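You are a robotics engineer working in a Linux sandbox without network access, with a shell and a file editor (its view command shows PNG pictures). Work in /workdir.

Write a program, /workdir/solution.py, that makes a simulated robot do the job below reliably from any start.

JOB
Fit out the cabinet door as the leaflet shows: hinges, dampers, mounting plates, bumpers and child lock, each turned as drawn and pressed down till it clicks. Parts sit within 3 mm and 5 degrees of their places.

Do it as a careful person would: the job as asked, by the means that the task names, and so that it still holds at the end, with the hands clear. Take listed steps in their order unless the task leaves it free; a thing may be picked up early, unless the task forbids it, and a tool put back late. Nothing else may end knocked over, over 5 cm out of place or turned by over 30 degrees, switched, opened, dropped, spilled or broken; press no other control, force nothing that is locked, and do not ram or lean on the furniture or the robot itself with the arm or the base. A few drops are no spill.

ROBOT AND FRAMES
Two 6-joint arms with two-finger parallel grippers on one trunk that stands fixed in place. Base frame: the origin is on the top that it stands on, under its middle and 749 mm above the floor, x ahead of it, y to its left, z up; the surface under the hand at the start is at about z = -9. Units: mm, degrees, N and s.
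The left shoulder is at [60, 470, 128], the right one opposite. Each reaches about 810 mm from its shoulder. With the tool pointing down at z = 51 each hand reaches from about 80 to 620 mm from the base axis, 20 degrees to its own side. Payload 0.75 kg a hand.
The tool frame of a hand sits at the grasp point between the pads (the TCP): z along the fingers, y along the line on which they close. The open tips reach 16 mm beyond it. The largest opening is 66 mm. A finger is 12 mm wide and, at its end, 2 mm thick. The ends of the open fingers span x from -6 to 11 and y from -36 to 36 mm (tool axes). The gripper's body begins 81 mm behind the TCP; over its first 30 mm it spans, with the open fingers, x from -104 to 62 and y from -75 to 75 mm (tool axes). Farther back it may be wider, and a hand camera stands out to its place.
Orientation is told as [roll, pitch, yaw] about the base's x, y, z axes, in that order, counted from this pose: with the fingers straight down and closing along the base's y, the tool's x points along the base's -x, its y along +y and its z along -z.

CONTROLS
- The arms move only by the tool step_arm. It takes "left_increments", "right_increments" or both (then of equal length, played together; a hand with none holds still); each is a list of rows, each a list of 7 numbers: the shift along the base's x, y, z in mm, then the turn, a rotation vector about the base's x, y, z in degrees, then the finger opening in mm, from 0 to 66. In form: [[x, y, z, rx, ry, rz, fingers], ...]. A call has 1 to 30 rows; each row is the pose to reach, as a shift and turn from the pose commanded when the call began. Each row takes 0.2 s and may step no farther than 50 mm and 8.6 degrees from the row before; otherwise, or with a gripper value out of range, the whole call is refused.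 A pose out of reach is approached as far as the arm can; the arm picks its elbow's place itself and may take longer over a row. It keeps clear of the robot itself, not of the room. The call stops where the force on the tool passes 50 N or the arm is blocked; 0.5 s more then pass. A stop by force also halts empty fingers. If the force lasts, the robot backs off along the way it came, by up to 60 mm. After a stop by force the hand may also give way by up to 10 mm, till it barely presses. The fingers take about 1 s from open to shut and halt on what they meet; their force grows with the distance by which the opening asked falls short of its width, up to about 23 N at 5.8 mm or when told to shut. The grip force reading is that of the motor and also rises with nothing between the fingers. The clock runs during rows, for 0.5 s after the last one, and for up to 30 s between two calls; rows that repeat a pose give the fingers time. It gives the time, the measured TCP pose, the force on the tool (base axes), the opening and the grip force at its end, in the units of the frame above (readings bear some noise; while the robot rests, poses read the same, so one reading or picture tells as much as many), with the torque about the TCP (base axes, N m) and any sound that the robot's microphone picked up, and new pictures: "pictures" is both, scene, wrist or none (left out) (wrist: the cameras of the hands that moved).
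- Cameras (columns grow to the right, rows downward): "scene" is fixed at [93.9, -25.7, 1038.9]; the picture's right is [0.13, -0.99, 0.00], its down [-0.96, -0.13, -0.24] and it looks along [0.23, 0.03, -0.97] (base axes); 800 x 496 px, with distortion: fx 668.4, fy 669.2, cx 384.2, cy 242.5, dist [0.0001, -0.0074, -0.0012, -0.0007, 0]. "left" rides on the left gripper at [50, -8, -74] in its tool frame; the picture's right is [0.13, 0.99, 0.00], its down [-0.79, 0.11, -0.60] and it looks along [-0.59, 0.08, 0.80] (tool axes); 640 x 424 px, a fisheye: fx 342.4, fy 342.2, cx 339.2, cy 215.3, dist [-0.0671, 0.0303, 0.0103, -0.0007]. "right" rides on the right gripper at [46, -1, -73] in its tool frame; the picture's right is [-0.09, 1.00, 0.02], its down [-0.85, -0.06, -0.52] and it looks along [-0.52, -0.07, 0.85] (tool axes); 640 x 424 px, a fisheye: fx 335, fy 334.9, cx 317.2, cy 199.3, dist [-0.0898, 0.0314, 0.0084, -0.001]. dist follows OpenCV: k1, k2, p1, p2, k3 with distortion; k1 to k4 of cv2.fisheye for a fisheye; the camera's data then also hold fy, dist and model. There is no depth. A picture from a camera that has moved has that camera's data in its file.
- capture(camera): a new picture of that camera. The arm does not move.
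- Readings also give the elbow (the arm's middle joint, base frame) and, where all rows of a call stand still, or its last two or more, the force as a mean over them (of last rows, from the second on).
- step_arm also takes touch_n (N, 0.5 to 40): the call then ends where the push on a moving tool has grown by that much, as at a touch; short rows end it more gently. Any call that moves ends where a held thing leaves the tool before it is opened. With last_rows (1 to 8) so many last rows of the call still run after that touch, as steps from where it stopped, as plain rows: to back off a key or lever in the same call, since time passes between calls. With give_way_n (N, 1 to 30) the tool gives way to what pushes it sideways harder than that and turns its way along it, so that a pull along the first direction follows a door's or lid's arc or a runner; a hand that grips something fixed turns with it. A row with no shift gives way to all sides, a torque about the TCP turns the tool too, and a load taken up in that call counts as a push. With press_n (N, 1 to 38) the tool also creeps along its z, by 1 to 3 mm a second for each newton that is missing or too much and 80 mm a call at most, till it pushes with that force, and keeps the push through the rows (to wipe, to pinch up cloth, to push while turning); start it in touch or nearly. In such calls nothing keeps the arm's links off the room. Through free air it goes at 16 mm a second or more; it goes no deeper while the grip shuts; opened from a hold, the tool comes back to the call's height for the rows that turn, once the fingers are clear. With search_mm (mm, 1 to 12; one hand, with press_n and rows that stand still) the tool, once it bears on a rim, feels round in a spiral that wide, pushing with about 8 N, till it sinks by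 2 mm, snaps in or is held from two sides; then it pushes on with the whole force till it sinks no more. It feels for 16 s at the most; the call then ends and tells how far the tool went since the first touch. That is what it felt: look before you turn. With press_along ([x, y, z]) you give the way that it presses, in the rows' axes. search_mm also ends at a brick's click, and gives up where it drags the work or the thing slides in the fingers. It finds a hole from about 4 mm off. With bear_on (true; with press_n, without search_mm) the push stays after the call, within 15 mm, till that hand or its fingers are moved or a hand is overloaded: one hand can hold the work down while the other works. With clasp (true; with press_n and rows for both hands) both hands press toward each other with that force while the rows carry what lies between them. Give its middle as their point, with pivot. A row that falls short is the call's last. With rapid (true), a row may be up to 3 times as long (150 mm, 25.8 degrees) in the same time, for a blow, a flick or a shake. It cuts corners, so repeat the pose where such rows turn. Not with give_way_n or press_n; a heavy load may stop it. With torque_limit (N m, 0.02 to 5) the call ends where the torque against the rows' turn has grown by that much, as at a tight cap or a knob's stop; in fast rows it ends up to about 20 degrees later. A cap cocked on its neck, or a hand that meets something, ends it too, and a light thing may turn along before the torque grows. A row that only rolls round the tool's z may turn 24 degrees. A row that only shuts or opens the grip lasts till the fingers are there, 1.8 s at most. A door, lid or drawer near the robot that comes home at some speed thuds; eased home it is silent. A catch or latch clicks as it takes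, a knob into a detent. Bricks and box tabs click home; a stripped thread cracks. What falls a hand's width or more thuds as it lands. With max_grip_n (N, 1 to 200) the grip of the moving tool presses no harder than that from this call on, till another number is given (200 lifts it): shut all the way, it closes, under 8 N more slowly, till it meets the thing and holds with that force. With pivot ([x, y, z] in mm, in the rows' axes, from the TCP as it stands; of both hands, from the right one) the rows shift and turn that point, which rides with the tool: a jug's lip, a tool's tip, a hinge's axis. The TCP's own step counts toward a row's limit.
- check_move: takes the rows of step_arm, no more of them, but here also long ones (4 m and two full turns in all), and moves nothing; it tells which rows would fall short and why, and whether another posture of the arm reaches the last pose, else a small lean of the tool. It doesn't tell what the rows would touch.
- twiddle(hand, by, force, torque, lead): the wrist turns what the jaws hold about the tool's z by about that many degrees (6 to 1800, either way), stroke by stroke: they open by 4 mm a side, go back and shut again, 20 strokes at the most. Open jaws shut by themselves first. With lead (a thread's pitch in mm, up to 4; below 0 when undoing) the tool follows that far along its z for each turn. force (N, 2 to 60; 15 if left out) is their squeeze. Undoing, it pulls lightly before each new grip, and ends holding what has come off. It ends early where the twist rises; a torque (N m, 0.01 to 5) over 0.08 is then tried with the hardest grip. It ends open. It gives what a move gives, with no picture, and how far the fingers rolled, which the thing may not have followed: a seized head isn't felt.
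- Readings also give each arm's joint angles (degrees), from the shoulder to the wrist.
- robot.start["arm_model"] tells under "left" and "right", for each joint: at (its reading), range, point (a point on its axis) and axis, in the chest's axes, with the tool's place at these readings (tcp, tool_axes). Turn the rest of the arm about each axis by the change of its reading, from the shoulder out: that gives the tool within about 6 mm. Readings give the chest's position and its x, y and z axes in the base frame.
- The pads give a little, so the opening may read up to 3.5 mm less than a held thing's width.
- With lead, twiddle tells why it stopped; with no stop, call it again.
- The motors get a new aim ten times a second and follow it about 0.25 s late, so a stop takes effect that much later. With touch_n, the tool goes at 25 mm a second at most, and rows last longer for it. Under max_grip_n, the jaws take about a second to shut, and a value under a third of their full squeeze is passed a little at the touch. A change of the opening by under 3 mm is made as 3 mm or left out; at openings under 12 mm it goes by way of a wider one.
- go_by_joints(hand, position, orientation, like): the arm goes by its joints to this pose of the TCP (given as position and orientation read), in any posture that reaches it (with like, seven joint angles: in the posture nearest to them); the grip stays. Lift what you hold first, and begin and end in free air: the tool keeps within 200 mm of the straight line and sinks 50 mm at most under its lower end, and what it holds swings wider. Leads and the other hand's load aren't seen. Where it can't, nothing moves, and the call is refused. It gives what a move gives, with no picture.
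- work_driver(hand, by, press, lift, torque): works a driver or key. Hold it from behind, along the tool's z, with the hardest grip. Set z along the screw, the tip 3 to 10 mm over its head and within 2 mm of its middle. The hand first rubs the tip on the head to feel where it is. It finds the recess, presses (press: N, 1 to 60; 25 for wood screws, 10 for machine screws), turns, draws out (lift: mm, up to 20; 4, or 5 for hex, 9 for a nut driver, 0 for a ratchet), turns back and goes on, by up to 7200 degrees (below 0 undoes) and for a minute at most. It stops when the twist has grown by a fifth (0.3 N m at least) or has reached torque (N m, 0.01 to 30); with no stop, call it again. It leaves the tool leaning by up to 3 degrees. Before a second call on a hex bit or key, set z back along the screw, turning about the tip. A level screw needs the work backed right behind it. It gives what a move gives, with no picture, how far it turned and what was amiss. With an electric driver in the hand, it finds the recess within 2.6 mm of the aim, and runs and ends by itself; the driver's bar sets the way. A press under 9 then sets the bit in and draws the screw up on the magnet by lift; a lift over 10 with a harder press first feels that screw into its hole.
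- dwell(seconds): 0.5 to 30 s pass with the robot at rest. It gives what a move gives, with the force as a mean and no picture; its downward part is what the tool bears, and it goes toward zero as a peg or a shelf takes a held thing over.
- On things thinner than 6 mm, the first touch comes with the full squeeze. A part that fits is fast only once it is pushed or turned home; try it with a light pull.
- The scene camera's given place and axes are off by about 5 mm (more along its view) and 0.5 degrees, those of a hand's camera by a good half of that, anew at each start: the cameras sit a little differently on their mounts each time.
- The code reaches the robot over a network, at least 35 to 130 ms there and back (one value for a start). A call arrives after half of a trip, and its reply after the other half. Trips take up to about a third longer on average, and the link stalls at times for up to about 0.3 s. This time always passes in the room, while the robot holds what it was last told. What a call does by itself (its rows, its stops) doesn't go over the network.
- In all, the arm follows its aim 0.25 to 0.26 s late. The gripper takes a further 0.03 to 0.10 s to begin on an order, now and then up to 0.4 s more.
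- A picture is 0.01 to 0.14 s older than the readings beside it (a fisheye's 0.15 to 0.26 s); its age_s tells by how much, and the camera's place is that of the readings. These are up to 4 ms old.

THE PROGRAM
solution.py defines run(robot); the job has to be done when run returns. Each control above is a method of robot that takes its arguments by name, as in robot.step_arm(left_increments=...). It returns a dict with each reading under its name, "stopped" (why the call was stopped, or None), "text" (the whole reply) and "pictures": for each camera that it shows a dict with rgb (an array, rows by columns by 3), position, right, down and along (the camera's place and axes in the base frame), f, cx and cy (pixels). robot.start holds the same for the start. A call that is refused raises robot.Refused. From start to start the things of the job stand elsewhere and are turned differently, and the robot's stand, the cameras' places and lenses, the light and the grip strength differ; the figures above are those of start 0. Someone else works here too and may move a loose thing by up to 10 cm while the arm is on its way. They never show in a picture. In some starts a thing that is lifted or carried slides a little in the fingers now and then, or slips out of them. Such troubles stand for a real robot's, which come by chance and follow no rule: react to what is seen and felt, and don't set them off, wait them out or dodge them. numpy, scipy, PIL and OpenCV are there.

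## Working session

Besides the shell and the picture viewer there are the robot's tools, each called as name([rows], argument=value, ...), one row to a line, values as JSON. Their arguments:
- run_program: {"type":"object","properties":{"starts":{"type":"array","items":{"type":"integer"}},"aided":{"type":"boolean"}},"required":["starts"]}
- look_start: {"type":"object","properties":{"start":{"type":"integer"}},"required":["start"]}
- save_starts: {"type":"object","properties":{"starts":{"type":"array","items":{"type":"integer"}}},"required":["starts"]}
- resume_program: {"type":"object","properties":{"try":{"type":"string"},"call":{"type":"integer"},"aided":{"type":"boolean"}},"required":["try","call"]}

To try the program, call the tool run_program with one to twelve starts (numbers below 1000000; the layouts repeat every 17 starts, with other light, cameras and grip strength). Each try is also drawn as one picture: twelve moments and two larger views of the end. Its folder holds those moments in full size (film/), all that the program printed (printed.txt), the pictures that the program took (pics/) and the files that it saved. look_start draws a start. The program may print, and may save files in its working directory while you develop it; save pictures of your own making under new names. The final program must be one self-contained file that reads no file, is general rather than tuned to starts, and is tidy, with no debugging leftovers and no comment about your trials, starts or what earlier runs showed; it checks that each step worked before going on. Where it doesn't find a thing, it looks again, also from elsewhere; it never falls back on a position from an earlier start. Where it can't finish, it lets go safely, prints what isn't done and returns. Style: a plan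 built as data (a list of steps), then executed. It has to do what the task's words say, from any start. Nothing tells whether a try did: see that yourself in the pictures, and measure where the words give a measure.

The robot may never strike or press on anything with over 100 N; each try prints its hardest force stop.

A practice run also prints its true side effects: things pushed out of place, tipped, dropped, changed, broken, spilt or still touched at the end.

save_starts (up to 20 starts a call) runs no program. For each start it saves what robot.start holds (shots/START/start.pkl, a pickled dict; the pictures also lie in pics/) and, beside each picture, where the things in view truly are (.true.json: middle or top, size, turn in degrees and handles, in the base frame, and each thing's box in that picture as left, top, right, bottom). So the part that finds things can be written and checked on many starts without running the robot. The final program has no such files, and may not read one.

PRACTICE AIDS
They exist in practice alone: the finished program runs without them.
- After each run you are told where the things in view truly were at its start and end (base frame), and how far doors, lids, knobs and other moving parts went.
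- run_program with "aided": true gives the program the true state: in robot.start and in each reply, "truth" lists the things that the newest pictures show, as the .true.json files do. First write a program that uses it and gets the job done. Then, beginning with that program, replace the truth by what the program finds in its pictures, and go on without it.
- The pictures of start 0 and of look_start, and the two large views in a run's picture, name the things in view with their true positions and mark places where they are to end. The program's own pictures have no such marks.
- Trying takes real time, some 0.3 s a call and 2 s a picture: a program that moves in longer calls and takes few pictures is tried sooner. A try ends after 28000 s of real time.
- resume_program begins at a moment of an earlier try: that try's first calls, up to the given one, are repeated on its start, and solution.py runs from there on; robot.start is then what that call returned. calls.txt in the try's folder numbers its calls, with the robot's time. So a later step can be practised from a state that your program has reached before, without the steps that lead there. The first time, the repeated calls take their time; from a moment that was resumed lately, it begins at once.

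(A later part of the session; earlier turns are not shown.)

```bash
cd /workdir && cat src/90_job.py && cat exp/debug.py
```

```text
# ---------------------------------------------------------------- the job

def seat_of(world, kind, index):
    T = world.door.pose @ pose(None, np.multiply(SEATS[kind][index], world.scale))
    return Place(T, 0, HANDLING[kind].depth * world.scale, world.door, True)


def sits(part, seat, height):
    """Whether a part stands in a seat, turned as it should be and at most that much too high."""
    offset = (part.pose - seat.pose)[:3, 3]
    degrees = angle(part.pose[:3, 2], Z) if part.kind == "bumper" else apart(part.pose, seat.pose)[1]
    return np.linalg.norm(offset[:2]) < 2.5 and -2.5 < offset[2] < height and degrees < 9


def choose_part(world, kind, index):
    """The part for a seat, such that the ways of all parts of its kind are short."""
    seats = [seat_of(world, kind, i).pose[:3, 3] for i in range(COUNTS[kind])]
    parts = [part for part in world.parts if part.kind == kind]

    def effort(order):
        ways = [np.linalg.norm(part.pose[:3, 3] - seat) for part, seat in zip(order, seats) if part]
        return sum(way ** 2 - 1e6 * (way < 8) for way in ways)

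    return min(itertools.permutations(parts + [None] * (len(seats) - len(parts))), key=effort)[index]


def obstacle(world, part, seat):
    """A loose part that lies too near a seat, if any."""
    cloud = placed(part.shape.cloud, seat.pose)
    return next((other for other in world.parts if other is not part and not other.clicked and other.gaps(cloud).min() < 6), None)


def get_bearings(world):
    """Calibrates both arms on the door, and finds the leaflet, the boards and the parts."""
    world.forget()
    for arm in world.arms[::-1]:
        world.park(arm)
    for arm in world.arms:
        arm.anchor()
    slanted = [view for arm in world.arms for view in calibrate(world, arm)]
    slanted = list(map(world.posed, slanted))
    verify_calibration(world, slanted)
    world.fixtures.append(find_leaflet(world, slanted))
    views = [view for arm in world.arms[::-1] for view in overflight(world, arm)]
    watch(world, views)
    find_boards(world, views)
    for view in views:
        resight(world, world.posed(view))
    say("bearings", "scale %.3f" % world.scale, world.door.centre.round(), len(world.slabs), len(world.calibration.sightings))  #D
    keep("survey", views, world)  #D
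    seek_parts(world, list(map(world.posed, views)))
    store(world)  #D


def has_bearings(world):
    return bool(world.surveys)


def attempt(world, action, hold, *details):
    """Acts with a hold; if that goes wrong, the hold counts as worse from then on."""
    world.failures.append(hold.tool)
    action(world, hold, *details)
    world.failures.pop()


def put_aside(world, arm):
    """Sets an arm's load down on a free spot."""
    arm.grasp.rough = True
    check_load(world, arm, world.look(arm))
    attempt(world, set_down, plan_release(world, arm, seat_of(world, arm.load.kind, -1)))


def fit_part(world, kind, index):
    """Does whatever is next to get a part into this seat."""
    if arm := next((arm for arm in world.arms if arm.load), None):
        if arm.load.kind != kind:
            return put_aside(world, arm)
        check_load(world, arm, world.look(arm))
        return attempt(world, set_down, plan_release(world, arm, seat_of(world, kind, index)))
    if not choose_part(world, kind, index):
        survey(world)
    if not (part := choose_part(world, kind, index)):
        raise Trouble(f"no {kind} is to be seen")
    if not (part := examine(world, part.centre, part)):
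        raise Trouble(f"the {kind} is not where it was")
    seat = seat_of(world, kind, index)
    if sits(part, seat, 0.7 * seat.depth) and part.presses < 3:
        return attempt(world, press, plan_press(world, part, seat), part)
    if (other := obstacle(world, part, seat)) and (other := examine(world, other.centre, other)):
        hold = plan_pick(world, other, seat_of(world, other.kind, -1))
        attempt(world, pick, hold, other)
        return put_aside(world, hold.arm)
    return attempt(world, pick, plan_pick(world, part, seat_of(world, kind, index)), part)


def is_fitted(world, kind, index):
    return any(part.kind == kind and part.clicked and sits(part, seat_of(world, kind, index), 1) for part in world.parts)


def clear_hands(world):
    for arm in world.arms:
        if arm.load:
            put_aside(world, arm)
    if world.working:
        world.park(world.working)


def hands_are_clear(world):
    return not world.working and not any(arm.load for arm in world.arms)


def recover(world):
    """Frees an arm that was stopped, and brings what is known of the things up to date."""
    for arm in world.arms:
        if arm.halted:
            arm.follow([arm.raised(arm.joints, height) for height in (15, 30, 45)], 10)
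            arm.anchor()
        for place, part in itertools.product(arm.pops, world.parts):
            if np.linalg.norm(part.centre - place) < 80:
                part.clicked, part.presses = False, int(part.clicked)
        arm.pops.clear()
    while has_bearings(world) and (world.stale or world.lacking() and world.surveys.count(world.lacking()) < 2):
        survey(world)


@dataclass(frozen=True)
class Step:
    """A step of the job: work does whatever is next for it, done tells whether it holds."""
    name: str
    work: Callable
    done: Callable
    details: tuple = ()


PLAN = [
    Step("find the door and its parts", get_bearings, has_bearings),
    Step("fit the first hinge", fit_part, is_fitted, ("hinge", 0)),
    Step("fit the second hinge", fit_part, is_fitted, ("hinge", 1)),
    Step("fit the first damper", fit_part, is_fitted, ("damper", 0)),
    Step("fit the second damper", fit_part, is_fitted, ("damper", 1)),
    Step("fit the first mounting plate", fit_part, is_fitted, ("plate", 0)),
    Step("fit the second mounting plate", fit_part, is_fitted, ("plate", 1)),
    Step("fit the first bumper", fit_part, is_fitted, ("bumper", 0)),
    Step("fit the second bumper", fit_part, is_fitted, ("bumper", 1)),
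    Step("fit the child lock", fit_part, is_fitted, ("lock", 0)),
]
FINISH = [Step("let go and take the hands clear", clear_hands, hands_are_clear)]
PATIENCE, SETBACK = 60, 3       # the tries that a step may use up, and how many more a trouble counts for


def execute(world, plan):
    """Works at the first step that does not hold, as long as there is one; returns those that had to be left."""
    tries = collections.Counter()
    while (left := [step for step in plan if not step.done(world, *step.details)]) and tries[left[0]] < PATIENCE:
        step = left[0]
        tries[step] or say("=====", step.name)  #D
        tries[step] += 1
        try:
            recover(world)
            step.work(world, *step.details)
        except (Trouble, world.robot.Refused, ValueError) as trouble:
            tries[step] += SETBACK
            print(f"{step.name}: {trouble}")
            troubled(trouble)  #D
    return left


def run(robot):
    robot = spy(robot)  #D
    world = World(robot)
    restore(world)  #D
    left = execute(world, PLAN) + execute(world, FINISH)
    say("END", len(left))  #D
    print("Not done: " + "; ".join(step.name for step in left) if left else "The door is fitted out.")




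import pickle, time, os
np.set_printoptions(precision=1, suppress=True, linewidth=200)
DBG = dict(n=0, notes=[], k=0, robot=None, world=None)
class Spy:
    def __init__(s, robot):
        s.r = robot; s.start = s.last = robot.start; s.Refused = robot.Refused; s.n = 0; s.truth = []
    def __getattr__(s, k):
        def f(**kw):
            r = getattr(s.r, k)(**kw); s.n += 1
            if 't' in r: s.last = r
            if r.get('truth'): s.truth = r['truth']
            for l in r['text'].splitlines():
                if l.startswith('heard'): note('<' + l + '>')
            return r
        return f
def spy(robot):
    DBG['robot'] = Spy(robot); return DBG['robot']
def note(s): DBG['notes'].append(s)
def say(*a):
    r = DBG['robot']
    print('%4d %4d' % (r.last['t'], r.n) if r else '', *a, '{' + ' '.join(DBG['notes']) + '}' if DBG['notes'] else '', flush=True, file=LOG() if r else None); DBG['notes'].clear()
    DBG['n'] += a[0] == 'TROUBLE'
    if r and (r.last['t'] > 3600 or DBG['n'] > 9): print('ABORT', flush=True); os._exit(0)
@functools.cache
def LOG(): return open('log.txt', 'w')
def troubled(e):
    import traceback
    say('TROUBLE', e if isinstance(e, Trouble) else traceback.format_exc())
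def degs(o): return np.r_[o[:3], np.degrees(o[3:])]
def show(h):
    T = h.place.pose @ h.grasp.pose
    return '%s t%d%s o%.0f c%.1f' % ('SEAT' if h.place.final else 'HOLDER' if h.place.depth else '(%d,%d)up%s' % (*h.place.pose[:2, 3], ''.join('%+d' % round(x) for x in h.place.pose[2, :3])), angle(T[:3, 2], -Z), '^' if T[2, 0] > .1 else 'v' if T[2, 0] < -.1 else '', (h.opening - h.grasp.width) / 2, h.cost)
def describe(M):
    return ' | '.join('%s%.0f %s > %s' % (b.arm.side[0].upper() + '~' * b.grasp.rough, b.grasp.width, '' if a is None else show(a) if i == 0 else show(a).split(' ', 1)[1], show(b)) for i, (a, b) in enumerate(M))
def pack(v):
    return dict(png=cv2.imencode('.jpg', v.rgb, [cv2.IMWRITE_JPEG_QUALITY, 97, cv2.IMWRITE_JPEG_SAMPLING_FACTOR, 0x111111])[1], f=v.focal[0], fy=v.focal[1], cx=v.middle[0], cy=v.middle[1], dist=v.distortion[3::-1], side=v.side, joints=v.joints, gap=v.gap)
def world_state(w):
    c = w.calibration
    return dict(v={k: getattr(c, k) for k in ('blocks', 'values', 'expected', 'spreads', 'mounts')}, scale=w.scale, slabs={n: (t.kind, t.pose) for n, t in w.slabs.items()}, parts=[(p.kind, p.pose, p.clicked) for p in w.parts],
                leaf=[(t.shape.solids[0].points, t.pose) for t in w.fixtures if t.kind == 'leaflet'], loads=[a.load and (a.load.kind, a.load.pose, vars(a.grasp)) for a in w.arms])
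def world_restore(w, S):
    vars(w.calibration).update(copy.deepcopy(S['v'])); w.scale = S['scale']; w.shapes = {k: nominal_shape(k).scaled(w.scale) for k in MODELS}
    w.slabs = {n: Thing(k, w.shapes[k], T) for n, (k, T) in S['slabs'].items()}; w.parts = [Thing(k, w.shapes[k], T, c) for k, T, c in S['parts']]
    w.fixtures += [Thing('leaflet', Shape([Solid(P, 'white')], spacing=500), T) for P, T in S['leaf']]
    for a, l in zip(w.arms, S['loads']):
        if l: a.load = Thing(l[0], w.shapes[l[0]], l[1]); a.grasp = Grasp(**l[2]); a.opening = 0.
def keep(tag, views, world, **kw):
    r = DBG['robot']
    if not r: return
    DBG['world'] = world = world or DBG['world']
    start = {**r.start, 'pictures': {k: {**p, 'rgb': None} for k, p in r.start['pictures'].items()}}
    pickle.dump(dict(views=[pack(v) for v in views], world=world_state(world), truth=r.truth, start=start, **kw), open('k%04d_%s.pkl' % (r.n, tag), 'wb'))
def start_key(start): return '/workdir/tmp/world_%d_%d_%d.pkl' % (start['left_position'][0] * 10, start['right_position'][2] * 10, start['pictures']['left']['f'] * 10)
def restore(w):
    DBG['world'] = w
    if not os.path.exists('/workdir/tmp/USE_CACHE') or not os.path.exists(start_key(w.robot.start)): return False
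    world_restore(w, pickle.load(open(start_key(w.robot.start), 'rb')))
    for a in w.arms[::-1]: w.park(a)
    return True
def store(w):
    try: pickle.dump(world_state(w), open(start_key(w.robot.start), 'wb'))
    except OSError: pickle.dump(world_state(w), open(os.path.basename(start_key(w.robot.start)), 'wb'))
```

```bash
cd /workdir && cat src/60_arm.py src/70_world.py
```

```text
# ---------------------------------------------------------------- moving an arm

class Trouble(Exception):
    """A step did not go as planned."""


class Arm:
    """One arm, moved by its true pose; its soft joints are led by their sag and friction."""

    GAINS = np.radians([43, 265, 227, 78, 37, 10.4]) * 1000      # N mm per degree

    def __init__(self, robot, side):
        self.robot, self.side, self.calibration = robot, side, None
        self.linkage = Linkage(side)
        self.reply = robot.start
        self.aim = self.goal = read_tool(robot.start, side)
        self.opening = 66.0
        self.load, self.grasp = None, None
        self.halted, self.clicks, self.pops = False, 0, []
        self.ways = np.ones(6)
        self.learnt = {1: np.zeros(6), -1: np.zeros(6)}

    @property
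    def joints(self):
        return self.linkage.joints(read_tool(self.reply, self.side))

    @property
    def tool(self):
        return self.pose_at(self.joints)

    @property
    def gap(self):
        return self.reply[self.side + "_finger_gap"]

    @property
    def force(self):
        return np.array(self.reply[self.side + "_wrist_force"])

    def solve(self, T):
        return self.calibration.joints(self.side, T)

    def pose_at(self, q):
        return self.calibration.tool(self.side, q)

    def raised(self, q, height):
        """The posture with the tool that much higher, drawn in where the arm is too short for it."""
        T = shifted(self.linkage.tool(q), height * Z)
        return np.clip(self.linkage.joints(T, self.linkage.SPAN), self.linkage.LOW, self.linkage.HIGH)

    def anchor(self):
        """Makes the commanded pose known, by commanding one outright just above the present one."""
        self.aim = self.goal = self.linkage.tool(self.raised(self.joints, 12))
        orientation = Rotation.from_matrix(self.aim[:3, :3] @ TOOL_DOWN).as_euler("xyz", degrees=True)
        self.reply = self.robot.go_by_joints(hand=self.side, position=self.aim[:3, 3].tolist(),
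                                             orientation=orientation.tolist(),
                                             like=self.reply[self.side + "_joint angles"])
        self.halted = False

    def halt(self, reason):
        """Gives up a move, after which the commanded pose is no longer known."""
        self.aim, self.halted = read_tool(self.reply, self.side), True
        raise Trouble(f"the {self.side} arm stopped: {reason}")

    def check_arrival(self, mm):
        note("m%.0f" % apart(self.goal, read_tool(self.reply, self.side))[0]) if apart(self.goal, read_tool(self.reply, self.side))[0] > 0.6 * mm else 0  #D
        if np.greater(apart(self.goal, read_tool(self.reply, self.side)), (mm, 5)).any():
            self.halt("it does not get where it should")

    def take(self, reply):
        """Takes over a call's readings; counts the clicks of parts going home and notes where one came out."""
        self.reply = reply
        heard = " ".join(line for line in reply["text"].splitlines() if line.startswith("heard"))
        self.clicks += "snap" in heard
        self.pops += [apply(self.tool, TIP)] * ("pop" in heard)

    def settle(self):
        """Lets the arm's swinging die down."""
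        for _ in range(5):
            before = self.tool
            self.take(self.robot.dwell(seconds=0.5))
            if apart(before, self.tool)[0] < 0.6:
                return

    def lead(self, q, ways):
        """Degrees by which each joint's command has to lead it while it moves that way."""
        T, points, axes = self.linkage.chain(q)
        weights = [(1, 8, points[1:3].mean(0)), (2, 10, points[2:4].mean(0)), (4, 8, apply(T, -110 * Z))]
        load = sum((np.arange(6) <= last) * weight * (np.cross(centre - points, -Z) * axes).sum(1) / 1000
                   for last, weight, centre in weights)
        sag = load * [0, 0.145, 0.145, 0.65, 0.55, 0]
        friction = abs(load) * [0, 0.065, 0.05, 0, 0, 0] + [0.24, 0.2, 0.17, 0.06, 0.08, 0.2]
        return ways * friction - sag + np.where(ways > 0, self.learnt[1], self.learnt[-1])

    def send(self, aims):
        """Commands a row for each of these joint aims."""
        for first in range(0, len(aims), 25):
            batch = [self.linkage.tool(q) for q in aims[first:first + 25]]
            rows = [np.r_[T[:3, 3] - self.aim[:3, 3], np.degrees(rotvec(T[:3, :3] @ self.aim[:3, :3].T)),
                          self.opening].tolist() for T in batch]
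            try:
                self.take(self.robot.step_arm(**{self.side + "_increments": rows}))
            except self.robot.Refused as refusal:
                self.halt(refusal)
            self.aim = batch[-1]
            if self.reply["stopped"]:
                self.halt(self.reply["stopped"])

    def between(self, start, end, mm=40, degrees=7):
        """Evenly spaced postures after start, up to end, in steps that a row may take."""
        for count in itertools.count(1):
            steps = np.linspace(start, np.clip(end, self.linkage.LOW - 6, self.linkage.HIGH + 6), count + 1)
            poses = [self.linkage.tool(q) for q in steps]
            if all(np.less(apart(a, b), (mm, degrees)).all() for a, b in zip(poses, poses[1:])):
                return list(steps[1:])

    def follow(self, postures, mm=40, learn=False):
        """Moves through these postures; what it misses the last one by can improve the lead."""
        aims, before = [self.linkage.joints(self.aim)], self.joints
        for q in postures:
            moving = abs(q - before) > 0.03
            self.ways = np.where(moving, np.sign(q - before), self.ways)
            aims += self.between(aims[-1], q + self.lead(q, self.ways), mm)
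            before = q
        self.goal = self.linkage.tool(before)
        self.send(aims[1:] + aims[-1:] * learn)
        self.check_arrival(10 if learn else 30)
        for way, learnt in self.learnt.items():
            learnt += (learn & moving & (self.ways == way)) * 0.4 * np.clip(before - self.joints, -0.4, 0.4)

    def slide(self, T, mm=12):
        """Moves the tool along a straight line."""
        start, step = self.tool, offset_of(T, self.tool)
        count = 1 + int(np.linalg.norm(step[:3]) / mm)
        self.follow([self.solve(nudged(start, step * (i + 1) / count)) for i in range(count)], 25)

    def creep(self, tools):
        """Moves through poses a few millimetres apart, getting more exact with each."""
        for T in tools:
            self.follow([self.solve(T)], 10, learn=True)

    def push(self, T, force=0.0, point=TIP):
        """Comes down to a pose, where a point of the tool is to push down with that force."""
        q = self.solve(T)
        rate = self.solve(shifted(T, -Z)) - q
        self.ways = np.where(abs(rate) > 0.02, np.sign(rate), self.ways)
        strain = np.degrees(-force * self.linkage.jacobian(q, point)[2]) / self.GAINS
        self.send(self.between(self.linkage.joints(self.aim), q + self.lead(q, self.ways) + strain, 3))

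    def grip(self, opening):
        self.opening = float(np.clip(opening, 0, 66))
        self.send([self.linkage.joints(self.aim)] * 3)


# ---------------------------------------------------------------- the work place

@dataclass(eq=False)
class Thing:
    """Something on the table; the pose of an arm's load is in the tool frame."""
    kind: str
    shape: Shape
    pose: np.ndarray
    clicked: bool = False
    presses: int = 0

    @property
    def centre(self):
        return apply(self.pose, self.shape.centre)

    def gaps(self, cloud, far=25.0):
        """Distance to each of these balls, up to far."""
        local, gaps = (cloud[:, :3] - self.pose[:3, 3]) @ self.pose[:3, :3], np.full(len(cloud), far)
        near = (abs(local - self.shape.centre) - self.shape.half).max(1) - cloud[:, 3] < far
        if near.any():
            gaps[near] = np.minimum(self.shape.distance(local[near]) - cloud[near, 3], far)
        return gaps

    def hides(self, points, eye):
        back = inverse(self.pose)
        return self.shape.hides(apply(back, points), apply(back, eye), 0)


@functools.cache
def finger_screen(gap):
    return Shape(fingers(gap) + finger_roots(gap), spacing=30)


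def placed(cloud, T):
    return np.c_[apply(T, cloud[:, :3]), cloud[:, 3]]


class World:
    """What is known of the table, and the ways of looking at it and of moving over it."""

    CRUISE = 122.0

    def __init__(self, robot):
        self.robot, self.working = robot, None
        self.arms = [Arm(robot, side) for side in SIDES]
        self.forget()

    def forget(self):
        self.calibration = Calibration(self.robot.start)
        for arm in self.arms:
            arm.calibration = self.calibration
        self.slabs, self.parts, self.searched, self.failures = {}, [], [], []
        self.fixtures = [Thing("robot", Shape([rod((x, y, -20), (x, y, top), radius, "black")], spacing=500), np.eye(4))
                         for x, y, top, radius in ROBOT_COLUMNS]
        self.scale, self.shapes, self.stale = 0.0, {}, False
        self.surveys = []       # what each survey has left lacking
        self.refresh()

    @property
    def table(self):
        return self.calibration["table"][0]

    @property
    def door(self):
        return next((slab for slab in self.slabs.values() if slab.kind == "door"), None)

    @property
    def things(self):
        return [*self.slabs.values(), *self.parts, *self.fixtures]

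    def refresh(self):
        """Takes over the calibration's newest scale and places."""
        if abs(self.calibration["scale"][0] - self.scale) > 4e-4:
            self.scale = self.calibration["scale"][0]
            self.shapes = {kind: nominal_shape(kind).scaled(self.scale) for kind in MODELS}
        for name, slab in self.slabs.items():
            slab.shape, slab.pose = self.shapes[slab.kind], self.calibration.slab(name)

    def add_slab(self, kind, T):
        name = f"{kind} {len(self.calibration.blocks)}"
        self.calibration.declare(name, [T[0, 3], T[1, 3], heading(T)], [60, 60, 20])
        self.slabs[name] = Thing(kind, self.shapes[kind], T)
        return name

    def name_of(self, slab):
        return next(name for name in self.slabs if self.slabs[name] is slab)

    def shift(self, slab, T):
        """Gives a slab a new pose, together with the parts on it."""
        for part in self.parts:
            if (abs(apply(inverse(slab.pose), part.centre)) < slab.shape.half + 6)[:2].all():
                part.pose = T @ inverse(slab.pose) @ part.pose
        slab.pose = T

    @contextlib.contextmanager
    def without(self, part):
        self.parts.remove(part)
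        try:
            yield
        finally:
            self.parts.append(part)

    def look(self, arm):
        arm.settle()
        picture = self.robot.capture(camera=arm.side)["pictures"][arm.side]
        view = self.posed(View(picture, arm.side, arm.joints, arm.gap))
        if arm.load:
            view.screens.append((arm.load.shape, view.tool @ arm.load.pose, 1.0))
        return view

    def posed(self, view):
        """The view, with its camera placed by the newest calibration."""
        view.tool = self.calibration.tool(view.side, view.joints)
        view.camera = view.tool @ self.calibration.mount(view.side)
        view.screens = [(finger_screen(round(view.gap)), view.tool, 1.0)]
        return view

    def screened(self, view, *exposed):
        """The view with all the known things but these as screens."""
        things = [thing for thing in self.things if thing not in exposed]
        return view.varied(screens=view.screens + [(thing.shape, thing.pose, 0.3) for thing in things])

    def sight(self, view, name, fit):
        """Feeds a slab's fit to the calibration."""
        self.calibration.add(view.side, view.joints, name, view.camera, fit, self.scale)
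        self.refresh()
        self.posed(view)

    def floor(self, places):
        """The height of the table or slab at each place."""
        heights = np.full(np.shape(places)[:-1], self.table)
        for slab in self.slabs.values():
            local = (np.asarray(places)[..., :2] - slab.pose[:2, 3]) @ slab.pose[:2, :2]
            for solid in slab.shape.solids:
                low, high = solid.points.min(0), solid.points.max(0)
                inside = ((local > low[:2]) & (local < high[:2])).all(-1)
                heights = np.maximum(heights, self.table + high[2] * inside)
        return heights

    def gaps(self, cloud):
        """Distance from each ball of a cloud to the table and to all that stands on it."""
        return np.min([cloud[:, 2] - cloud[:, 3] - self.table] + [thing.gaps(cloud) for thing in self.things], axis=0)

    def clearance(self, cloud):
        return self.gaps(cloud).min()

    def nearest_arm(self, place):
        return min(self.arms, key=lambda arm: np.linalg.norm(arm.linkage.shoulder - place))

    def searches(self, spot):
        """How often a spot has been searched in vain."""
        return sum(np.linalg.norm((spot - other)[:2]) < 14 for other in self.searched)

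    def lacking(self):
        """The kinds of part, largest first, of which one is not accounted for."""
        known = [thing.kind for thing in self.things + [arm.load for arm in self.arms if arm.load]]
        return [kind for kind, count in COUNTS.items() if known.count(kind) < count]

    @staticmethod
    def cloud(arm):
        """The hand with its load, in the tool frame."""
        hand = hand_cloud(round(max(arm.gap, arm.opening)))
        return hand if arm.load is None else np.vstack([hand, placed(arm.load.shape.cloud, arm.load.pose)])

    def aloft(self, arm, q, height):
        """The posture, raised till all of the hand is that high over the table."""
        cloud = self.cloud(arm)
        for _ in range(4):
            lack = self.table + height - (apply(arm.pose_at(q), cloud[:, :3])[:, 2] - cloud[:, 3]).min()
            q = arm.raised(q, lack) if lack > 2 else q
        return q

    def route(self, arm, goal, height, by_home):
        start, end = self.aloft(arm, arm.joints, height), self.aloft(arm, goal, height)
        stops = [start, end]
        if by_home:
            stops[1:1] = [np.r_[q[0], -15, 105, 0, 90, q[5]] for q in stops]
        across = [self.aloft(arm, q, height) for a, b in itertools.pairwise(stops) for q in arm.between(a, b, 38, 6.5)]
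        climbs = []
        for low, high in ((arm.joints, start), (goal, end)):
            rise = arm.pose_at(high)[2, 3] - arm.pose_at(low)[2, 3]
            climbs.append([arm.raised(low, h) for h in np.arange(22, rise, 22)])
        return climbs[0] + [start], across, climbs[1][::-1] + [goal]

    def travel(self, arm, goal):
        """Moves to a posture over the tops of the things, once the other arm is out of the way."""
        if self.working not in (None, arm):
            self.park(self.working)
        self.working, cloud = arm, self.cloud(arm)

        def room(postures):
            return min(self.clearance(placed(cloud, arm.pose_at(q))) for q in postures)

        if apart(arm.tool, arm.pose_at(goal))[0] < 150 and room(arm.between(arm.joints, goal, 12, 5)) >= 22:
            return arm.follow([goal], 30)
        for height, by_home in ((self.CRUISE, False), (self.CRUISE + 60, False), (self.CRUISE, True)):
            up, across, down = self.route(arm, goal, height, by_home)
            if room(across) >= min(12, room([up[-1], across[-1]]) - 3) and room(down) > -2:
                return arm.follow(up + across + down, 46)
        raise Trouble(f"the {arm.side} arm has no free way")

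    def park(self, arm):
        self.travel(arm, np.array([-5.0, -15, 105, 0, 90, 0]))
        self.working = None
```

```bash
cd /workdir && cat src/72_calibrate.py src/74_survey.py; ls tmp/USE_CACHE; cat dev/m8.py
```

```text
# ---------------------------------------------------------------- finding the door and calibrating on it

def fit_mount(calibration, views):
    """Corrects a hand camera's place on its bracket by where it sees the open fingers."""
    side, shape = views[0].side, Shape(fingers(views[0].gap))
    shape.lengths[shape.points[:, 2] < -38] = 0
    views = [view.varied(camera=calibration.brackets[side], screens=[]) for view in views]
    best = Fit(np.eye(4))
    for spacing in (5, 8):
        for shift in itertools.product(range(-1, 2), range(-1, 2), range(-2, 3)):
            fit = fit_shape(shape, pose(None, np.multiply(shift, spacing)), views, stiffness(5, 0.3), (20, 12, 6, 3, 2), np.eye(4))
            best = max(best, fit, key=lambda fit: fit.score)
        if best.score > 0.78:
            break
    calibration.mounts[side] = inverse(best.pose) @ calibration.brackets[side]


def door_guesses(world, view):
    """Poses that the door may have, by each blue patch of its label's size."""
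    red, _, blue = np.log(view.smooth + 8).transpose(2, 0, 1)
    blueness = cv2.GaussianBlur(blue - red, (0, 0), 1.5)
    mask = cv2.morphologyEx(blueness, cv2.MORPH_TOPHAT, np.ones((71, 71))) > 0.3
    mask = cv2.morphologyEx((mask & (blueness > 0.1)).astype(np.uint8), cv2.MORPH_CLOSE, np.ones((5, 5)))
    for outline in cv2.findContours(mask, cv2.RETR_EXTERNAL, cv2.CHAIN_APPROX_NONE)[0]:
        points = view.on_plane(outline[:, 0], world.table + 16)[:, :2].astype(np.float32)
        centre, size, yaw = cv2.minAreaRect(points)
        if 52 < max(size) < 92 and 16 < min(size) < 36 and cv2.contourArea(points) > 0.65 * size[0] * size[1]:
            for flip in (0, 180):
                yield pose(turn(Z, yaw + flip + 90 * (size[1] > size[0])), (*centre, world.table)) @ pose(None, 2 * Y)


def spot_door(world, view):
    """The door's fit in one picture, from its label alone."""
    fits = [Fit(np.eye(4))]
    for T in door_guesses(world, view):
        for depth in (-0.08, 0, 0.08):
            guess = shifted(T, depth * (T[:3, 3] - view.eye))
            fits.append(fit_shape(world.shapes["door"], guess, [view], stiffness(25, 5), (24, 16, 10, 6, 3, 2), T))
    return max(fits, key=lambda fit: fit.support)


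def viewpoint(world, arm, target, distance, yaw, lean=0.0, roll=0.0, row=18.0):
    """The tool's pose to look at a target; yaw counts from the arm's own direction, row from the fingers'."""
    outward = target - arm.linkage.shoulder
    rotation = turn(Z, np.degrees(np.arctan2(outward[1], outward[0]))) @ turn(Y, -lean) @ turn(X, roll) @ turn(Z, yaw) @ TOOL_DOWN
    aim = world.calibration.mount(arm.side)[:3, 3] + distance * turn(Y, -row)[:, 2]
    return pose(rotation, target - rotation @ aim)


def resight(world, view):
    """Improves the calibration with each slab that shows well in a view."""
    for name, slab in world.slabs.items():
        views = [world.screened(view, slab)]
        if Trace(slab.shape, slab.pose, views[0], 2).weights.sum() > 60:
            fit = fit_shape(slab.shape, slab.pose, views, stiffness((1, 1, 0.2), (0.05, 0.05, 0.15)), (8, 5, 3))
            fit = fit_shape(slab.shape, fit.pose, views, stiffness(6, 1.5), (2, 2))
            if fit.score > 0.5:
                world.sight(view, name, fit)


def calibrate(world, arm):
    """Finds the door and learns the arm's errors by looking at it from many postures."""
    stances = [(300, 0, 10, 0), (250, 80, 0, 0), (270, 100, 30, 20), (230, 20, 25, 30),
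               (340, -20, 35, 0), (230, -30, 20, -30), (270, -110, 30, -15), (250, -75, 0, 0)]
    views = []

    def look(target, stance):
        for ahead in range(0, 120, 10):
            q = arm.solve(viewpoint(world, arm, target + ahead * X, *stance))
            q = world.aloft(arm, arm.raised(q, 0), world.CRUISE + 15)
            if world.clearance(placed(world.cloud(arm), arm.pose_at(q))) >= 25:
                break
        world.travel(arm, q)
        views.append(world.look(arm))
        return views[-1]

    places = [(320, 20, 0), (220, 0, 0), (420, 0, 0), (320, -200 * SIDES[arm.side], 0)]
    for target in [world.door.centre] + places if world.door else places:
        view = look(target, stances[0])
        fit_mount(world.calibration, views)
        fit = spot_door(world, world.posed(view))
        if fit.score > 0.6 and fit.support > 80:
            break
    else:
        raise Trouble("the door is not to be seen")
    name = world.name_of(world.door) if world.door else world.add_slab("door", fit.pose)
    for stance in stances[1:]:
        look(fit.pose[:3, 3], stance)
    fit_mount(world.calibration, views)
    for view in map(world.posed, views):
        door = world.door
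        guess = swung(door.shape, door.pose, view)
        fits = [spot_door(world, view), fit_shape(door.shape, guess, [view], stiffness(10, 3), (12, 8, 5, 3, 2))]
        fit = max((fit for fit in fits if apart(fit.pose, door.pose)[1] < 20), key=lambda fit: fit.support, default=None)
        if fit and fit.score > 0.55:
            world.sight(view, name, fit)
    return views


def verify_calibration(world, views):
    """Checks that the door shows where it should in nearly all of each arm's views."""
    for side in SIDES:
        fits = [fit_shape(world.door.shape, world.door.pose, [view], stiffness(0.3, 0.1), (3, 2)) for view in views if view.side == side]
        say("verify", *("%.2f" % fit.score for fit in fits))  #D
        if sum(fit.score > 0.5 for fit in fits) < 7:
            raise Trouble(f"the door's pictures from the {side} hand do not agree")


def overflight(world, arm):
    """Pictures from above of all of the table that the arm reaches, from other places with each survey."""
    swing, twist = ((0, 0), (8, 50), (-8, -50))[len(world.surveys) % 3]
    rings = [(520, (70, 48, 26)), (425, (8, 32, 56, 80)), (320, (82, 54, 26, -2)), (215, (-4, 38, 80))]
    views = []
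    if arm.load is None:
        arm.opening = 66.0
    for radius, bearings in rings:
        for bearing in bearings:
            facing = turn(Z, (bearing + swing) * SIDES[arm.side])
            place = np.r_[(arm.linkage.shoulder + radius * facing[:, 0])[:2], world.table + 200]
            T = pose(facing @ turn(Y, 6) @ turn(Z, twist) @ TOOL_DOWN, place)
            if world.clearance(placed(world.cloud(arm), T)) >= 25:
                world.travel(arm, arm.raised(arm.solve(T), 0))
                views.append(world.look(arm))
    return views


# ---------------------------------------------------------------- finding the boards and the leaflet

class Chart:
    """A grid over the table; its rows run along y and its columns along x."""

    CELL = 2.0

    def __init__(self, low=(0, -590), high=(640, 590)):
        self.places = np.stack(np.meshgrid(*(np.arange(a, b, self.CELL) for a, b in zip(low, high))), -1)

    def points(self, heights):
        return np.dstack([self.places, heights * np.ones(self.places.shape[:2])])

    def over(self, thing, margin):
        """The cells on a thing's footprint."""
        local = apply(inverse(thing.pose), self.points(thing.centre[2])) - thing.shape.centre
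        return (abs(local) - thing.shape.half).max(2) < margin

    def edges(self, views, height, feature):
        """The edges that the views agree on at one height, as vectors of twice their normal's angle."""
        points, total, count = self.points(height), 0, 0.5
        for view in views:
            seen = view.sees(points.reshape(-1, 3)).reshape(*points.shape[:2], 1)
            image = feature(np.log(view.colours(view.project(points)) + 8))
            slope = np.atleast_3d(cv2.Sobel(image, -1, 1, 0) + 1j * cv2.Sobel(image, -1, 0, 1))
            doubled = (slope ** 2).mean(2) / ((abs(slope) ** 2).mean(2) + 0.05)
            total, count = total + seen * np.dstack([doubled.real, doubled.imag]), count + seen
        return (total / count).astype(np.float32)

    def match(self, edges, points, tangents, yaws):
        """The place and yaw at which an outline agrees best with the edges, and how well."""
        half = int(np.linalg.norm(points[:, :2], axis=1).max() / self.CELL) + 2
        padded, results = np.pad(edges, ((half, half), (half, half), (0, 0))), []
        for yaw in yaws:
            cells = ((points @ turn(Z, yaw).T)[:, :2] / self.CELL).round().astype(int) + half
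            doubled = 2 * (np.arctan2(tangents[:, 1], tangents[:, 0]) + np.radians(yaw + 90))
            template = np.zeros((2 * half + 1, 2 * half + 1, 2), np.float32)
            template[cells[:, 1], cells[:, 0]] = np.c_[np.cos(doubled), np.sin(doubled)] / len(points)
            _, merit, _, (column, row) = cv2.minMaxLoc(cv2.matchTemplate(padded, template, cv2.TM_CCORR))
            results.append((merit, pose(turn(Z, yaw), (*self.places[row, column], 0))))
        return max(results, key=lambda result: result[0])


def find_leaflet(world, views):
    """The leaflet as a wedge that leans back from the long edge between paper and table, which the door may hide."""
    chart = Chart((world.door.centre[0], -400), (720, 400))
    edges = chart.edges(views, world.table + 1, lambda image: image[..., 2] - image[..., 0])
    edges[chart.over(world.door, 8)] = 0
    line = np.arange(-195, 196, 3.0)[:, None] * Y
    _, T = chart.match(edges, line, np.tile(Y, (len(line), 1)), np.arange(-25, 25, 0.5))
    ends = [-225, 225, *apply(inverse(T) @ world.door.pose, world.door.shape.corners)[:, 1]]
    wedge = Solid([(x, y, z) for y in ends for x, z in ((-4, 0), (220, 0), (175, 270), (220, 270))], "white")
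    return Thing("leaflet", Shape([wedge], spacing=500), shifted(T, world.table * Z))


def find_boards(world, views):
    """Adds the boards that show in the views and are not known yet."""
    chart, shape, top = Chart(), world.shapes[BOARDS[0]], BOARD_TOP * world.scale
    edges = chart.edges(views, world.table + top, lambda image: image)
    rim = (abs(shape.points[:, 2] - top) < 0.1) & ~shape.flat
    while kinds := set(BOARDS) - {slab.kind for slab in world.slabs.values()}:
        for slab in world.slabs.values():
            edges[chart.over(slab, 4)] = 0
        _, T = chart.match(edges, shape.points[rim], shape.tangents[rim], np.arange(0, 180, 1.5))
        T = shifted(T, world.table * Z)
        near = best_views(views, apply(T, shape.corners), 8)
        fits = {(kind, flip): fit_shape(world.shapes[kind], T @ pose(turn(Z, flip)), near, stiffness((5, 5, 1), (0.2, 0.2, 3)), (6, 3, 2))
                for kind in sorted(kinds) for flip in (0, 180)}
        (kind, _), fit = max(fits.items(), key=lambda item: item[1].score)
        if fit.score < 0.45:
            return
        world.add_slab(kind, fit.pose)


def locate(world, slab, views):
    """A slab's fit near its last place, or None if the views show too little of that."""
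    shape, level = slab.shape, stiffness((5, 5, 0.02), (0.01, 0.01, 2))
    views = [world.screened(view, slab) for view in best_views(views, apply(slab.pose, shape.cloud[::9, :3]), 6)]
    still = fit_shape(shape, slab.pose, views, stiffness((1, 1, 0.02), (0.01, 0.01, 0.3)), (4, 3, 2))
    if still.support - still.merit < 12:
        return None
    fits = [fit_shape(shape, slab.pose, views, level, (14, 8, 4, 2))]
    if fits[0].score < 0.68:
        chart = Chart(slab.centre[:2] - shape.radius - 120, slab.centre[:2] + shape.radius + 120)
        top = (DOOR_TOP if slab.kind == "door" else BOARD_TOP) * world.scale
        rim = abs(shape.points[:, 2] - top) < 0.1
        edges = chart.edges(views, world.table + top, lambda image: image)
        for other in set(world.slabs.values()) - {slab}:
            edges[chart.over(other, 3)] = 0
        _, T = chart.match(edges, shape.points[rim], shape.tangents[rim], heading(slab.pose) + np.arange(-45, 46, 1.5))
        fits.append(fit_shape(shape, shifted(T, world.table * Z), views, level, (10, 6, 3, 2)))
    best = max(fits, key=lambda fit: fit.merit)
    note(slab.kind[0] + " %.2f/%d" % (still.score, still.merit))  #D
    return best if best.score > 0.55 and best.merit > max(1.2 * still.merit, 0) + 8 else still


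def watch(world, views):
    """Follows the slabs' small shifts; a slab that has been moved farther calls for a new survey."""
    for slab in world.slabs.values():
        if fit := locate(world, slab, views):
            way = np.linalg.norm(apply(fit.pose, slab.shape.corners) - apply(slab.pose, slab.shape.corners), axis=1).max()
            note("%.1f" % way)  #D
            if fit.score > 0.55 and fit.merit > 15:
                world.shift(slab, fit.pose)
            if fit.score < 0.27 or way > 8:
                world.stale = True
                raise Trouble(f"the {slab.kind} has been moved")


def best_views(views, points, count):
    """The views that show most of the points from nearest by."""
    merits = [view.sees(points).mean() / np.linalg.norm(view.eye - points.mean(0)) ** 2 for view in views]
    return [views[i] for i in np.argsort(merits)[::-1][:count] if merits[i] > 0]


from kk import *
rng=np.random.default_rng(0)
for f in sorted(glob.glob('/workdir/runs/021_*/k01[3-5]*_survey.pkl'))[1:4]:
    D,w,V=kload(f); line=f.split('start')[1][:3]
    for s in SIDES:
        vs=[v for v in V if v.side==s][:8]; c=Calibration(D['start']); t=time.time(); fit_mount(c,vs); M=c.mounts[s]
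        line+=' | %s %.0fs %s'%(s[0],time.time()-t,degs(offset_of(M@inverse(c.brackets[s]),np.eye(4))).round(1))
        for i in range(8):
            c.brackets[s]=nudged(M,rng.normal(size=6)*[4,4,7,.005,.005,.005]); fit_mount(c,vs[:1+i%2]); line+=' %.1f'%apart(c.mounts[s],M)[0]
    print(line)ls: cannot access 'tmp/USE_CACHE': No such file or directory
```

```bash
cd /workdir && cat src/80_planner.py
```

```text
# ---------------------------------------------------------------- choosing grasps and places to set parts down

@dataclass
class Handling:
    """How a kind of part is handled, in its own frame and at nominal size."""
    depth: float        # how far it sinks into its seat
    top: tuple          # where it is pressed home
    aside: tuple        # a shift by which it comes down on the rim of its hole
    pinches: list       # closing axis, place of the fingertips, width and cost
    stands: list        # upward direction and cost on a level face


HANDLING = {
    "hinge": Handling(11, (0, 9, 66), (3.5, 0, 0),
                      [(X, (0, 11, 46), 17.8, 0), (X, (0, 11, 30), 17.8, 0.2), (Y, (0, 12.65, 48), 19.3, 4)],
                      [(Z, 0), ((0, 0.94, -0.33), 0.5), ((0, -0.98, 0.19), 0.5)]),
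    "damper": Handling(7.4, (0, 0, 19.2), (0, -7, 0),
                       [(X, (0, 0, 9), 23.8, 0), (Y, (0, 1.78, 13), 21.45, 2), (Z, (0, 2, 5.9), 26.6, 1)],
                       [(Z, 0.7), (Y, 0), ((0, -0.95, 0.3), 0), (-Y, 0.5), (X, 0), (-X, 0), (-Z, 0)]),
    "plate": Handling(44.3, (0, 0, 52), (3.5, 0, 0),
                      [(Y, (0, 0, 46), 7.4, 0), (X, (0, 0, 46), 10.7, 0.3), (X, (0, 0, 14), 10.7, 1)],
                      [(Y, 2), ((0, -0.79, -0.61), 2), ((0, -0.91, 0.41), 2), (Z, 5)]),
    "bumper": Handling(8, (0, 0, 9), (3.5, 0, 0),
                       [(X, (0, 0, 4.5), 13.8, 0), (X, (0, 0, 2.5), 13.8, 0.5), (X, (0, 0, -4.5), 4.9, 2), (Z, (0, 0, 0.5), 17, 4)],
                       [(Y, 1), (-Z, 0), (Z, 20)]),
    "lock": Handling(10, (0, 0, 40), (3.5, 0, 0),
                     [(X, (0, 0, 8), 46, 0), (Y, (0, 0, 7), 26, 0)],
                     [(Y, 0), (-Y, 0), (X, 1.5), (-X, 1.5), (Z, 5)]),
}
PLAYS = {7.0: 0.0, 4.5: 0.3, 2.5: 1.0}  # room on each side of a part between the open fingers, and its cost
RETREAT = 32.0


@dataclass(eq=False)
class Grasp:
    pose: np.ndarray    # the tool in the part's frame
    width: float
    cost: float = 0.0
    rough: bool = False     # good enough to carry the part, but not to fit it


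@dataclass(eq=False)
class Place:
    """A pose for a part; in a hole of a slab it has a depth."""
    pose: np.ndarray
    cost: float = 0.0
    depth: float = 0.0
    slab: Thing = None
    final: bool = False

    @property
    def release(self):
        """The pose from which the part finds the rest of the way by itself."""
        return shifted(self.pose, (self.depth > 0) * (1 + self.depth / 7) * Z)

    def tracker(self):
        """A function that gives the pose, wherever its slab is seen later on."""
        if self.slab is None:
            return lambda: self.pose
        relative = inverse(self.slab.pose) @ self.pose
        return lambda: self.slab.pose @ relative


@dataclass
class Hold:
    """The hand of an arm on a part at one place."""
    arm: Arm
    grasp: Grasp
    place: Place
    opening: float
    cost: float

    @property
    def tool(self):
        return self.place.release @ self.grasp.pose


def backed(T, distance):
    return T @ pose(None, -distance * Z)


@functools.cache
def grasps(kind, scale):
    """The ways to pinch a part without touching it elsewhere."""
    cloud, result = nominal_shape(kind).cloud[:, :3] * scale, []
    for axis, point, width, cost in HANDLING[kind].pinches:
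        for closing, degrees in itertools.product((axis, -axis), range(0, 360, 10)):
            along = turn(axis, degrees) @ np.roll(axis, 1)
            T = pose(np.c_[np.cross(closing, along), closing, along], np.multiply(point, scale) + along) @ pose(None, -TIP)
            swept = np.vstack([apply(inverse(backed(T, distance)), cloud) for distance in range(0, 30, 3)])
            if finger_screen(round(width * scale + 4)).distance(swept).min() > 1:
                result.append(Grasp(T, width * scale, cost))
    return result


def rough_grasps(world, part):
    """For many attitudes of the hand, the pinch with the most room that holds a part just as it lies."""
    steps = np.arange(-part.shape.radius - 6, part.shape.radius + 6, 1.25)
    plane = np.dstack(np.meshgrid(steps, steps)) @ [X, Z]
    tips = hand_cloud(0)[hand_cloud(0)[:, 2] > -20] - np.r_[TIP, 0]
    result = []
    for yaw, roll, pitch in itertools.product(range(0, 360, 15), (-22, 0, 22), (-20, 0, 20)):
        T = inverse(part.pose) @ pose(turn(Z, yaw) @ turn(X, roll) @ turn(Y, pitch) @ TOOL_DOWN, part.centre)
        sides = [1e5 - part.shape.cast(eye, unit(apply(T, plane).reshape(-1, 3) - eye))[0] for eye in apply(T, [1e5 * Y, -1e5 * Y])]
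        sides = np.maximum(sides, -99).reshape(2, *plane.shape[:2])
        front, back, thickness = (cv2.dilate(layer, np.ones((16, 7)), anchor=(3, 15)) for layer in (*sides, sum(sides)))
        width = front + back
        slope, skew = width - cv2.erode(width, np.ones((3, 3))), 1 - thickness / width
        costs = 2 + 1.5 * slope + 15 * skew + np.linalg.norm(plane, axis=2) / 20
        cells = np.flatnonzero((width > 4) & (width < 54) & (slope < 1.6) & (skew < 0.2))
        options = []
        for cell in cells[::1 + len(cells) // 20]:
            middle = plane.reshape(-1, 3)[cell] + (front - back).flat[cell] / 2 * Y
            options.append(Grasp(T @ pose(None, middle - TIP), width.flat[cell], costs.flat[cell], True))
        if options:
            clouds = [placed(tips + np.sign(tips[:, 1:2]) * [0, g.width / 2 + 2.5, 0, 0], part.pose @ g.pose @ pose(None, TIP))
                      for g in options]
            room, play = (thing.gaps(np.vstack(clouds)).reshape(len(options), -1).min(1) for thing in (world, part))
            for option, mm in zip(options, play):
                option.cost += 2 * max(2 - mm, 0) ** 2
            result.append(options[np.argmin(tightness(room) + [g.cost for g in options])])
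    return result


def variants(kind, place):
    """The place in all the turns that look the same."""
    turns = range(0, 360, 15) if kind == "bumper" else [0]
    return [replace(place, pose=place.pose @ pose(turn(Z, degrees))) for degrees in turns]


def free_spots(world):
    """Level, empty spots on the table and the slabs, each with its free radius."""
    chart = Chart((90, -540), (560, 540))
    heights = world.floor(chart.places)
    free = cv2.morphologyEx(heights, cv2.MORPH_GRADIENT, np.ones((3, 3))) < 0.5
    free &= (chart.places[..., 0] > 180) | (abs(chart.places[..., 1]) < 350)
    for thing in world.things:
        free &= ~chart.over(thing, 6) | (thing in world.slabs.values())
        for hole in thing.shape.holes:
            free &= np.linalg.norm(chart.places - apply(thing.pose, hole.centre)[:2], axis=2) > hole.radius - 5
    room = cv2.distanceTransform(np.pad(free, 1).astype(np.uint8), cv2.DIST_L2, 5)[1:-1, 1:-1] * chart.CELL
    merits, spots = np.minimum(room, 55) - np.linalg.norm(chart.places - world.door.centre[:2], axis=2) / 100, []
    while len(spots) < 16 and merits.max() > 22:
        cell = np.unravel_index(merits.argmax(), merits.shape)
        spots.append((np.r_[chart.places[cell], heights[cell]], room[cell]))
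        merits[np.linalg.norm(chart.places - chart.places[cell], axis=2) < 95] = 0
    return spots


def resting_places(world, kind):
    """Where a part can be set down to be taken anew: on a free spot, or in its holder on a board."""
    shape, handling, places = world.shapes[kind], HANDLING[kind], []
    for (spot, room), (up, cost), yaw in itertools.product(free_spots(world), handling.stands, range(0, 360, 30)):
        if room > shape.radius + 5:
            rotation = turn(Z, yaw) @ resting(up)
            T = pose(rotation, np.r_[(spot - rotation @ shape.centre)[:2], spot[2] - (shape.corners @ rotation[2]).min()])
            places.append(Place(T, cost + 20 / (room - shape.radius) + abs(spot[1]) / 500))
    for board in world.slabs.values():
        for T in HOLDERS.get((board.kind, kind), []):
            T = board.pose @ pose(T[:3, :3], T[:3, 3] * world.scale)
            if all(part.gaps(placed(shape.cloud, T)).min() > 8 for part in world.parts):
                places += variants(kind, Place(T, 3, min(handling.depth, 12) * world.scale, board))
    return places


def posture_cost(arm, tools, depths):
    """The cost of each of these tool poses by its tilt and by how near to its limits the arm comes on the way."""
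    lifted = tools + (depths + 20)[:, None, None] * np.outer(np.eye(4)[2], np.eye(4)[3])
    margin = np.min([arm.linkage.margin(arm.solve(T)) for T in (tools, lifted, backed(tools, RETREAT))], axis=0)
    sight = unit(TIP - arm.calibration.mounts[arm.side][:3, 3])
    tilt, slant = (np.arccos(np.clip(-tools[:, 2, :3] @ way, -1, 1)) for way in (Z, sight))
    costs = 1.2 * tilt ** 2 + np.where(depths > 0, 1, 0.3) * (slant ** 2 + 2 * tilt ** 12) + 4 / (2 + abs(margin))
    return np.where(margin > 0.5, costs, np.inf)


def tightness(clearance):
    """The cost of passing a thing so closely."""
    return np.where(clearance > -1.2, np.maximum(2 - clearance / 2, 0) ** 2, np.inf)


def hand_room(world, gap, tools):
    """The least distance between the things and the hand at these poses."""
    least = world.clearance(np.vstack([placed(hand_cloud(round(gap)), T) for T in tools]))
    points = np.vstack([apply(thing.pose, thing.shape.cloud[:, :3]) for thing in world.things])
    points = np.vstack([apply(inverse(T), points) for T in tools])
    points = points[np.linalg.norm(points + 15 * Z, axis=1) < 45 + gap / 2]
    return min([least, *finger_screen(round(gap)).distance(points)])


def rate(world, arm, grasp, place):
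    """A hold's cost: the open hand comes and goes along its fingers, the shut one straight up and down."""
    T = place.release @ grasp.pose
    shut = hand_room(world, grasp.width, [shifted(T, height * Z) for height in (8, 20, 40, 70)])
    way = [T, backed(T, RETREAT / 2), *(shifted(backed(T, RETREAT), height * Z) for height in (0, 25, 55))]
    best = Hold(arm, grasp, place, 66, np.inf)
    for play, cost in PLAYS.items() if grasp.width else [(0, 0)]:
        if cost + tightness(shut) < best.cost:
            opening = min(grasp.width + 2 * play, 66)
            cost += tightness(min(shut, hand_room(world, opening, way)))
            best = min(best, Hold(arm, grasp, place, opening, cost), key=lambda hold: hold.cost)
    best.cost += 0.7 * sum(np.less(apart(T, failed), (15, 14)).all() for failed in world.failures) ** 2
    best.cost += grasp.cost / 2 + posture_cost(arm, T[None], np.array([place.depth]))[0]
    return best


def hopeful_costs(world, places, hands):
    """The least that each hand, an arm and a grasp, can cost at each place."""
    poses, depths = np.array([place.release for place in places]), np.array([place.depth for place in places])
    floors = np.where([place.cost > 0 for place in places], world.floor(poses[:, :3, 3]), world.table)
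    costs = np.full((len(places), len(hands)), np.inf)
    for column, (arm, grasp) in enumerate(hands):
        tools = poses @ grasp.pose
        rows, cloud = np.flatnonzero((tools[:, 2, 2] < -0.45) & ~(grasp.rough & (depths > 0))), hand_cloud(round(grasp.width + 5))
        if len(rows):
            lowest = (tools[rows, 2, :3] @ cloud[:, :3].T - cloud[:, 3]).min(1) + tools[rows, 2, 3]
            costs[rows, column] = posture_cost(arm, tools[rows], depths[rows]) + tightness(lowest - floors[rows]) + grasp.cost / 2
    return costs


def cheapest_moves(costs, tolls, starts, ends):
    """The cheapest chain of moves (row, column, row) from a start to an end; each stop on the way has a toll."""
    to_go = np.where(ends, 0, np.inf)
    for _ in range(7):
        onward = (costs + to_go[:, None]).min(0)
        to_go = np.where(ends, 0, (costs + onward).min(1) + tolls)
    row = (costs[:starts] + onward).min(1).argmin()
    moves = []
    while not ends[row] and (costs[row] + onward).min() < np.inf:
        column = (costs[row] + onward).argmin()
        moves.append((row, column, row := (costs[:, column] + to_go).argmin()))
    return moves


def plan_moves(world, part, seat, extra=(), holder=None):
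    """The moves, each a hold to take the part and one to set it down, that bring a part to its seat."""
    hands = [(arm, grasp) for arm in world.arms for grasp in (*grasps(part.kind, world.scale), *extra)]
    starts = variants(part.kind, Place(part.pose))
    places = starts + variants(part.kind, seat) + resting_places(world, part.kind)
    if holder:
        hands.append((holder, replace(holder.grasp, pose=inverse(part.pose))))
    costs, holds = hopeful_costs(world, places, hands), {}
    if holder:
        costs[:len(starts)] = np.inf
        costs[0, -1], holds[0, len(hands) - 1] = 0, None
    tolls = np.array([3 + place.cost if place.cost else np.inf for place in places])
    ends = np.array([place.final for place in places])
    while moves := cheapest_moves(costs, tolls, len(starts), ends):
        unrated = {(row, column) for start, column, end in moves for row in (start, end)} - set(holds)
        if not unrated:
            break
        for row, column in unrated:
            holds[row, column] = rate(world, *hands[column], places[row])
            costs[row, column] = holds[row, column].cost
    return [(holds[start, column], holds[end, column]) for start, column, end in moves]


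def plan_pick(world, part, seat):
    """The hold to take a part with, on its way to a seat."""
    with world.without(part):
        moves = plan_moves(world, part, seat)
        if not moves or moves[0][0].cost > 4:
            moves = plan_moves(world, part, seat, rough_grasps(world, part))
    if not moves:
        raise Trouble(f"there is no way to bring the {part.kind} to its seat")
    say("plan", describe(moves))  #D
    return moves[0][0]


def plan_release(world, arm, seat):
    """The hold to set an arm's load down with, in its seat or on the way there."""
    moves = plan_moves(world, arm.load, seat, holder=arm)
    if not moves:
        raise Trouble(f"there is no place for the {arm.load.kind}")
    say("release", describe(moves))  #D
    return moves[0][1]


def plan_press(world, part, seat):
    """The hold that sets the edge of the shut fingertips level on the top of a part."""
    top, holds = apply(seat.pose, np.multiply(HANDLING[part.kind].top, world.scale)), []
    with world.without(part):
        for arm, lean, swing, spin in itertools.product(world.arms, (0, 10, 20, 30, 38), range(-90, 91, 30), (-90, 90)):
            x, y, _ = top - arm.linkage.shoulder
            rotation = turn(Z, np.degrees(np.arctan2(y, x)) + swing) @ turn(Y, -lean) @ turn(Z, spin) @ TOOL_DOWN
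            edge = TIP - 1.7 * np.sign(rotation[2, 1].round(3)) * Y
            T = pose(rotation, top - rotation @ edge)
            if arm.linkage.margin(arm.solve(T)) > 0:
                holds.append(rate(world, arm, Grasp(inverse(seat.pose) @ T, 0, lean / 15), replace(seat, depth=0)))
    best = min(holds, key=lambda hold: hold.cost, default=None)
    if best is None or best.cost == np.inf:
        raise Trouble(f"the {part.kind} is out of reach")
    return best
```

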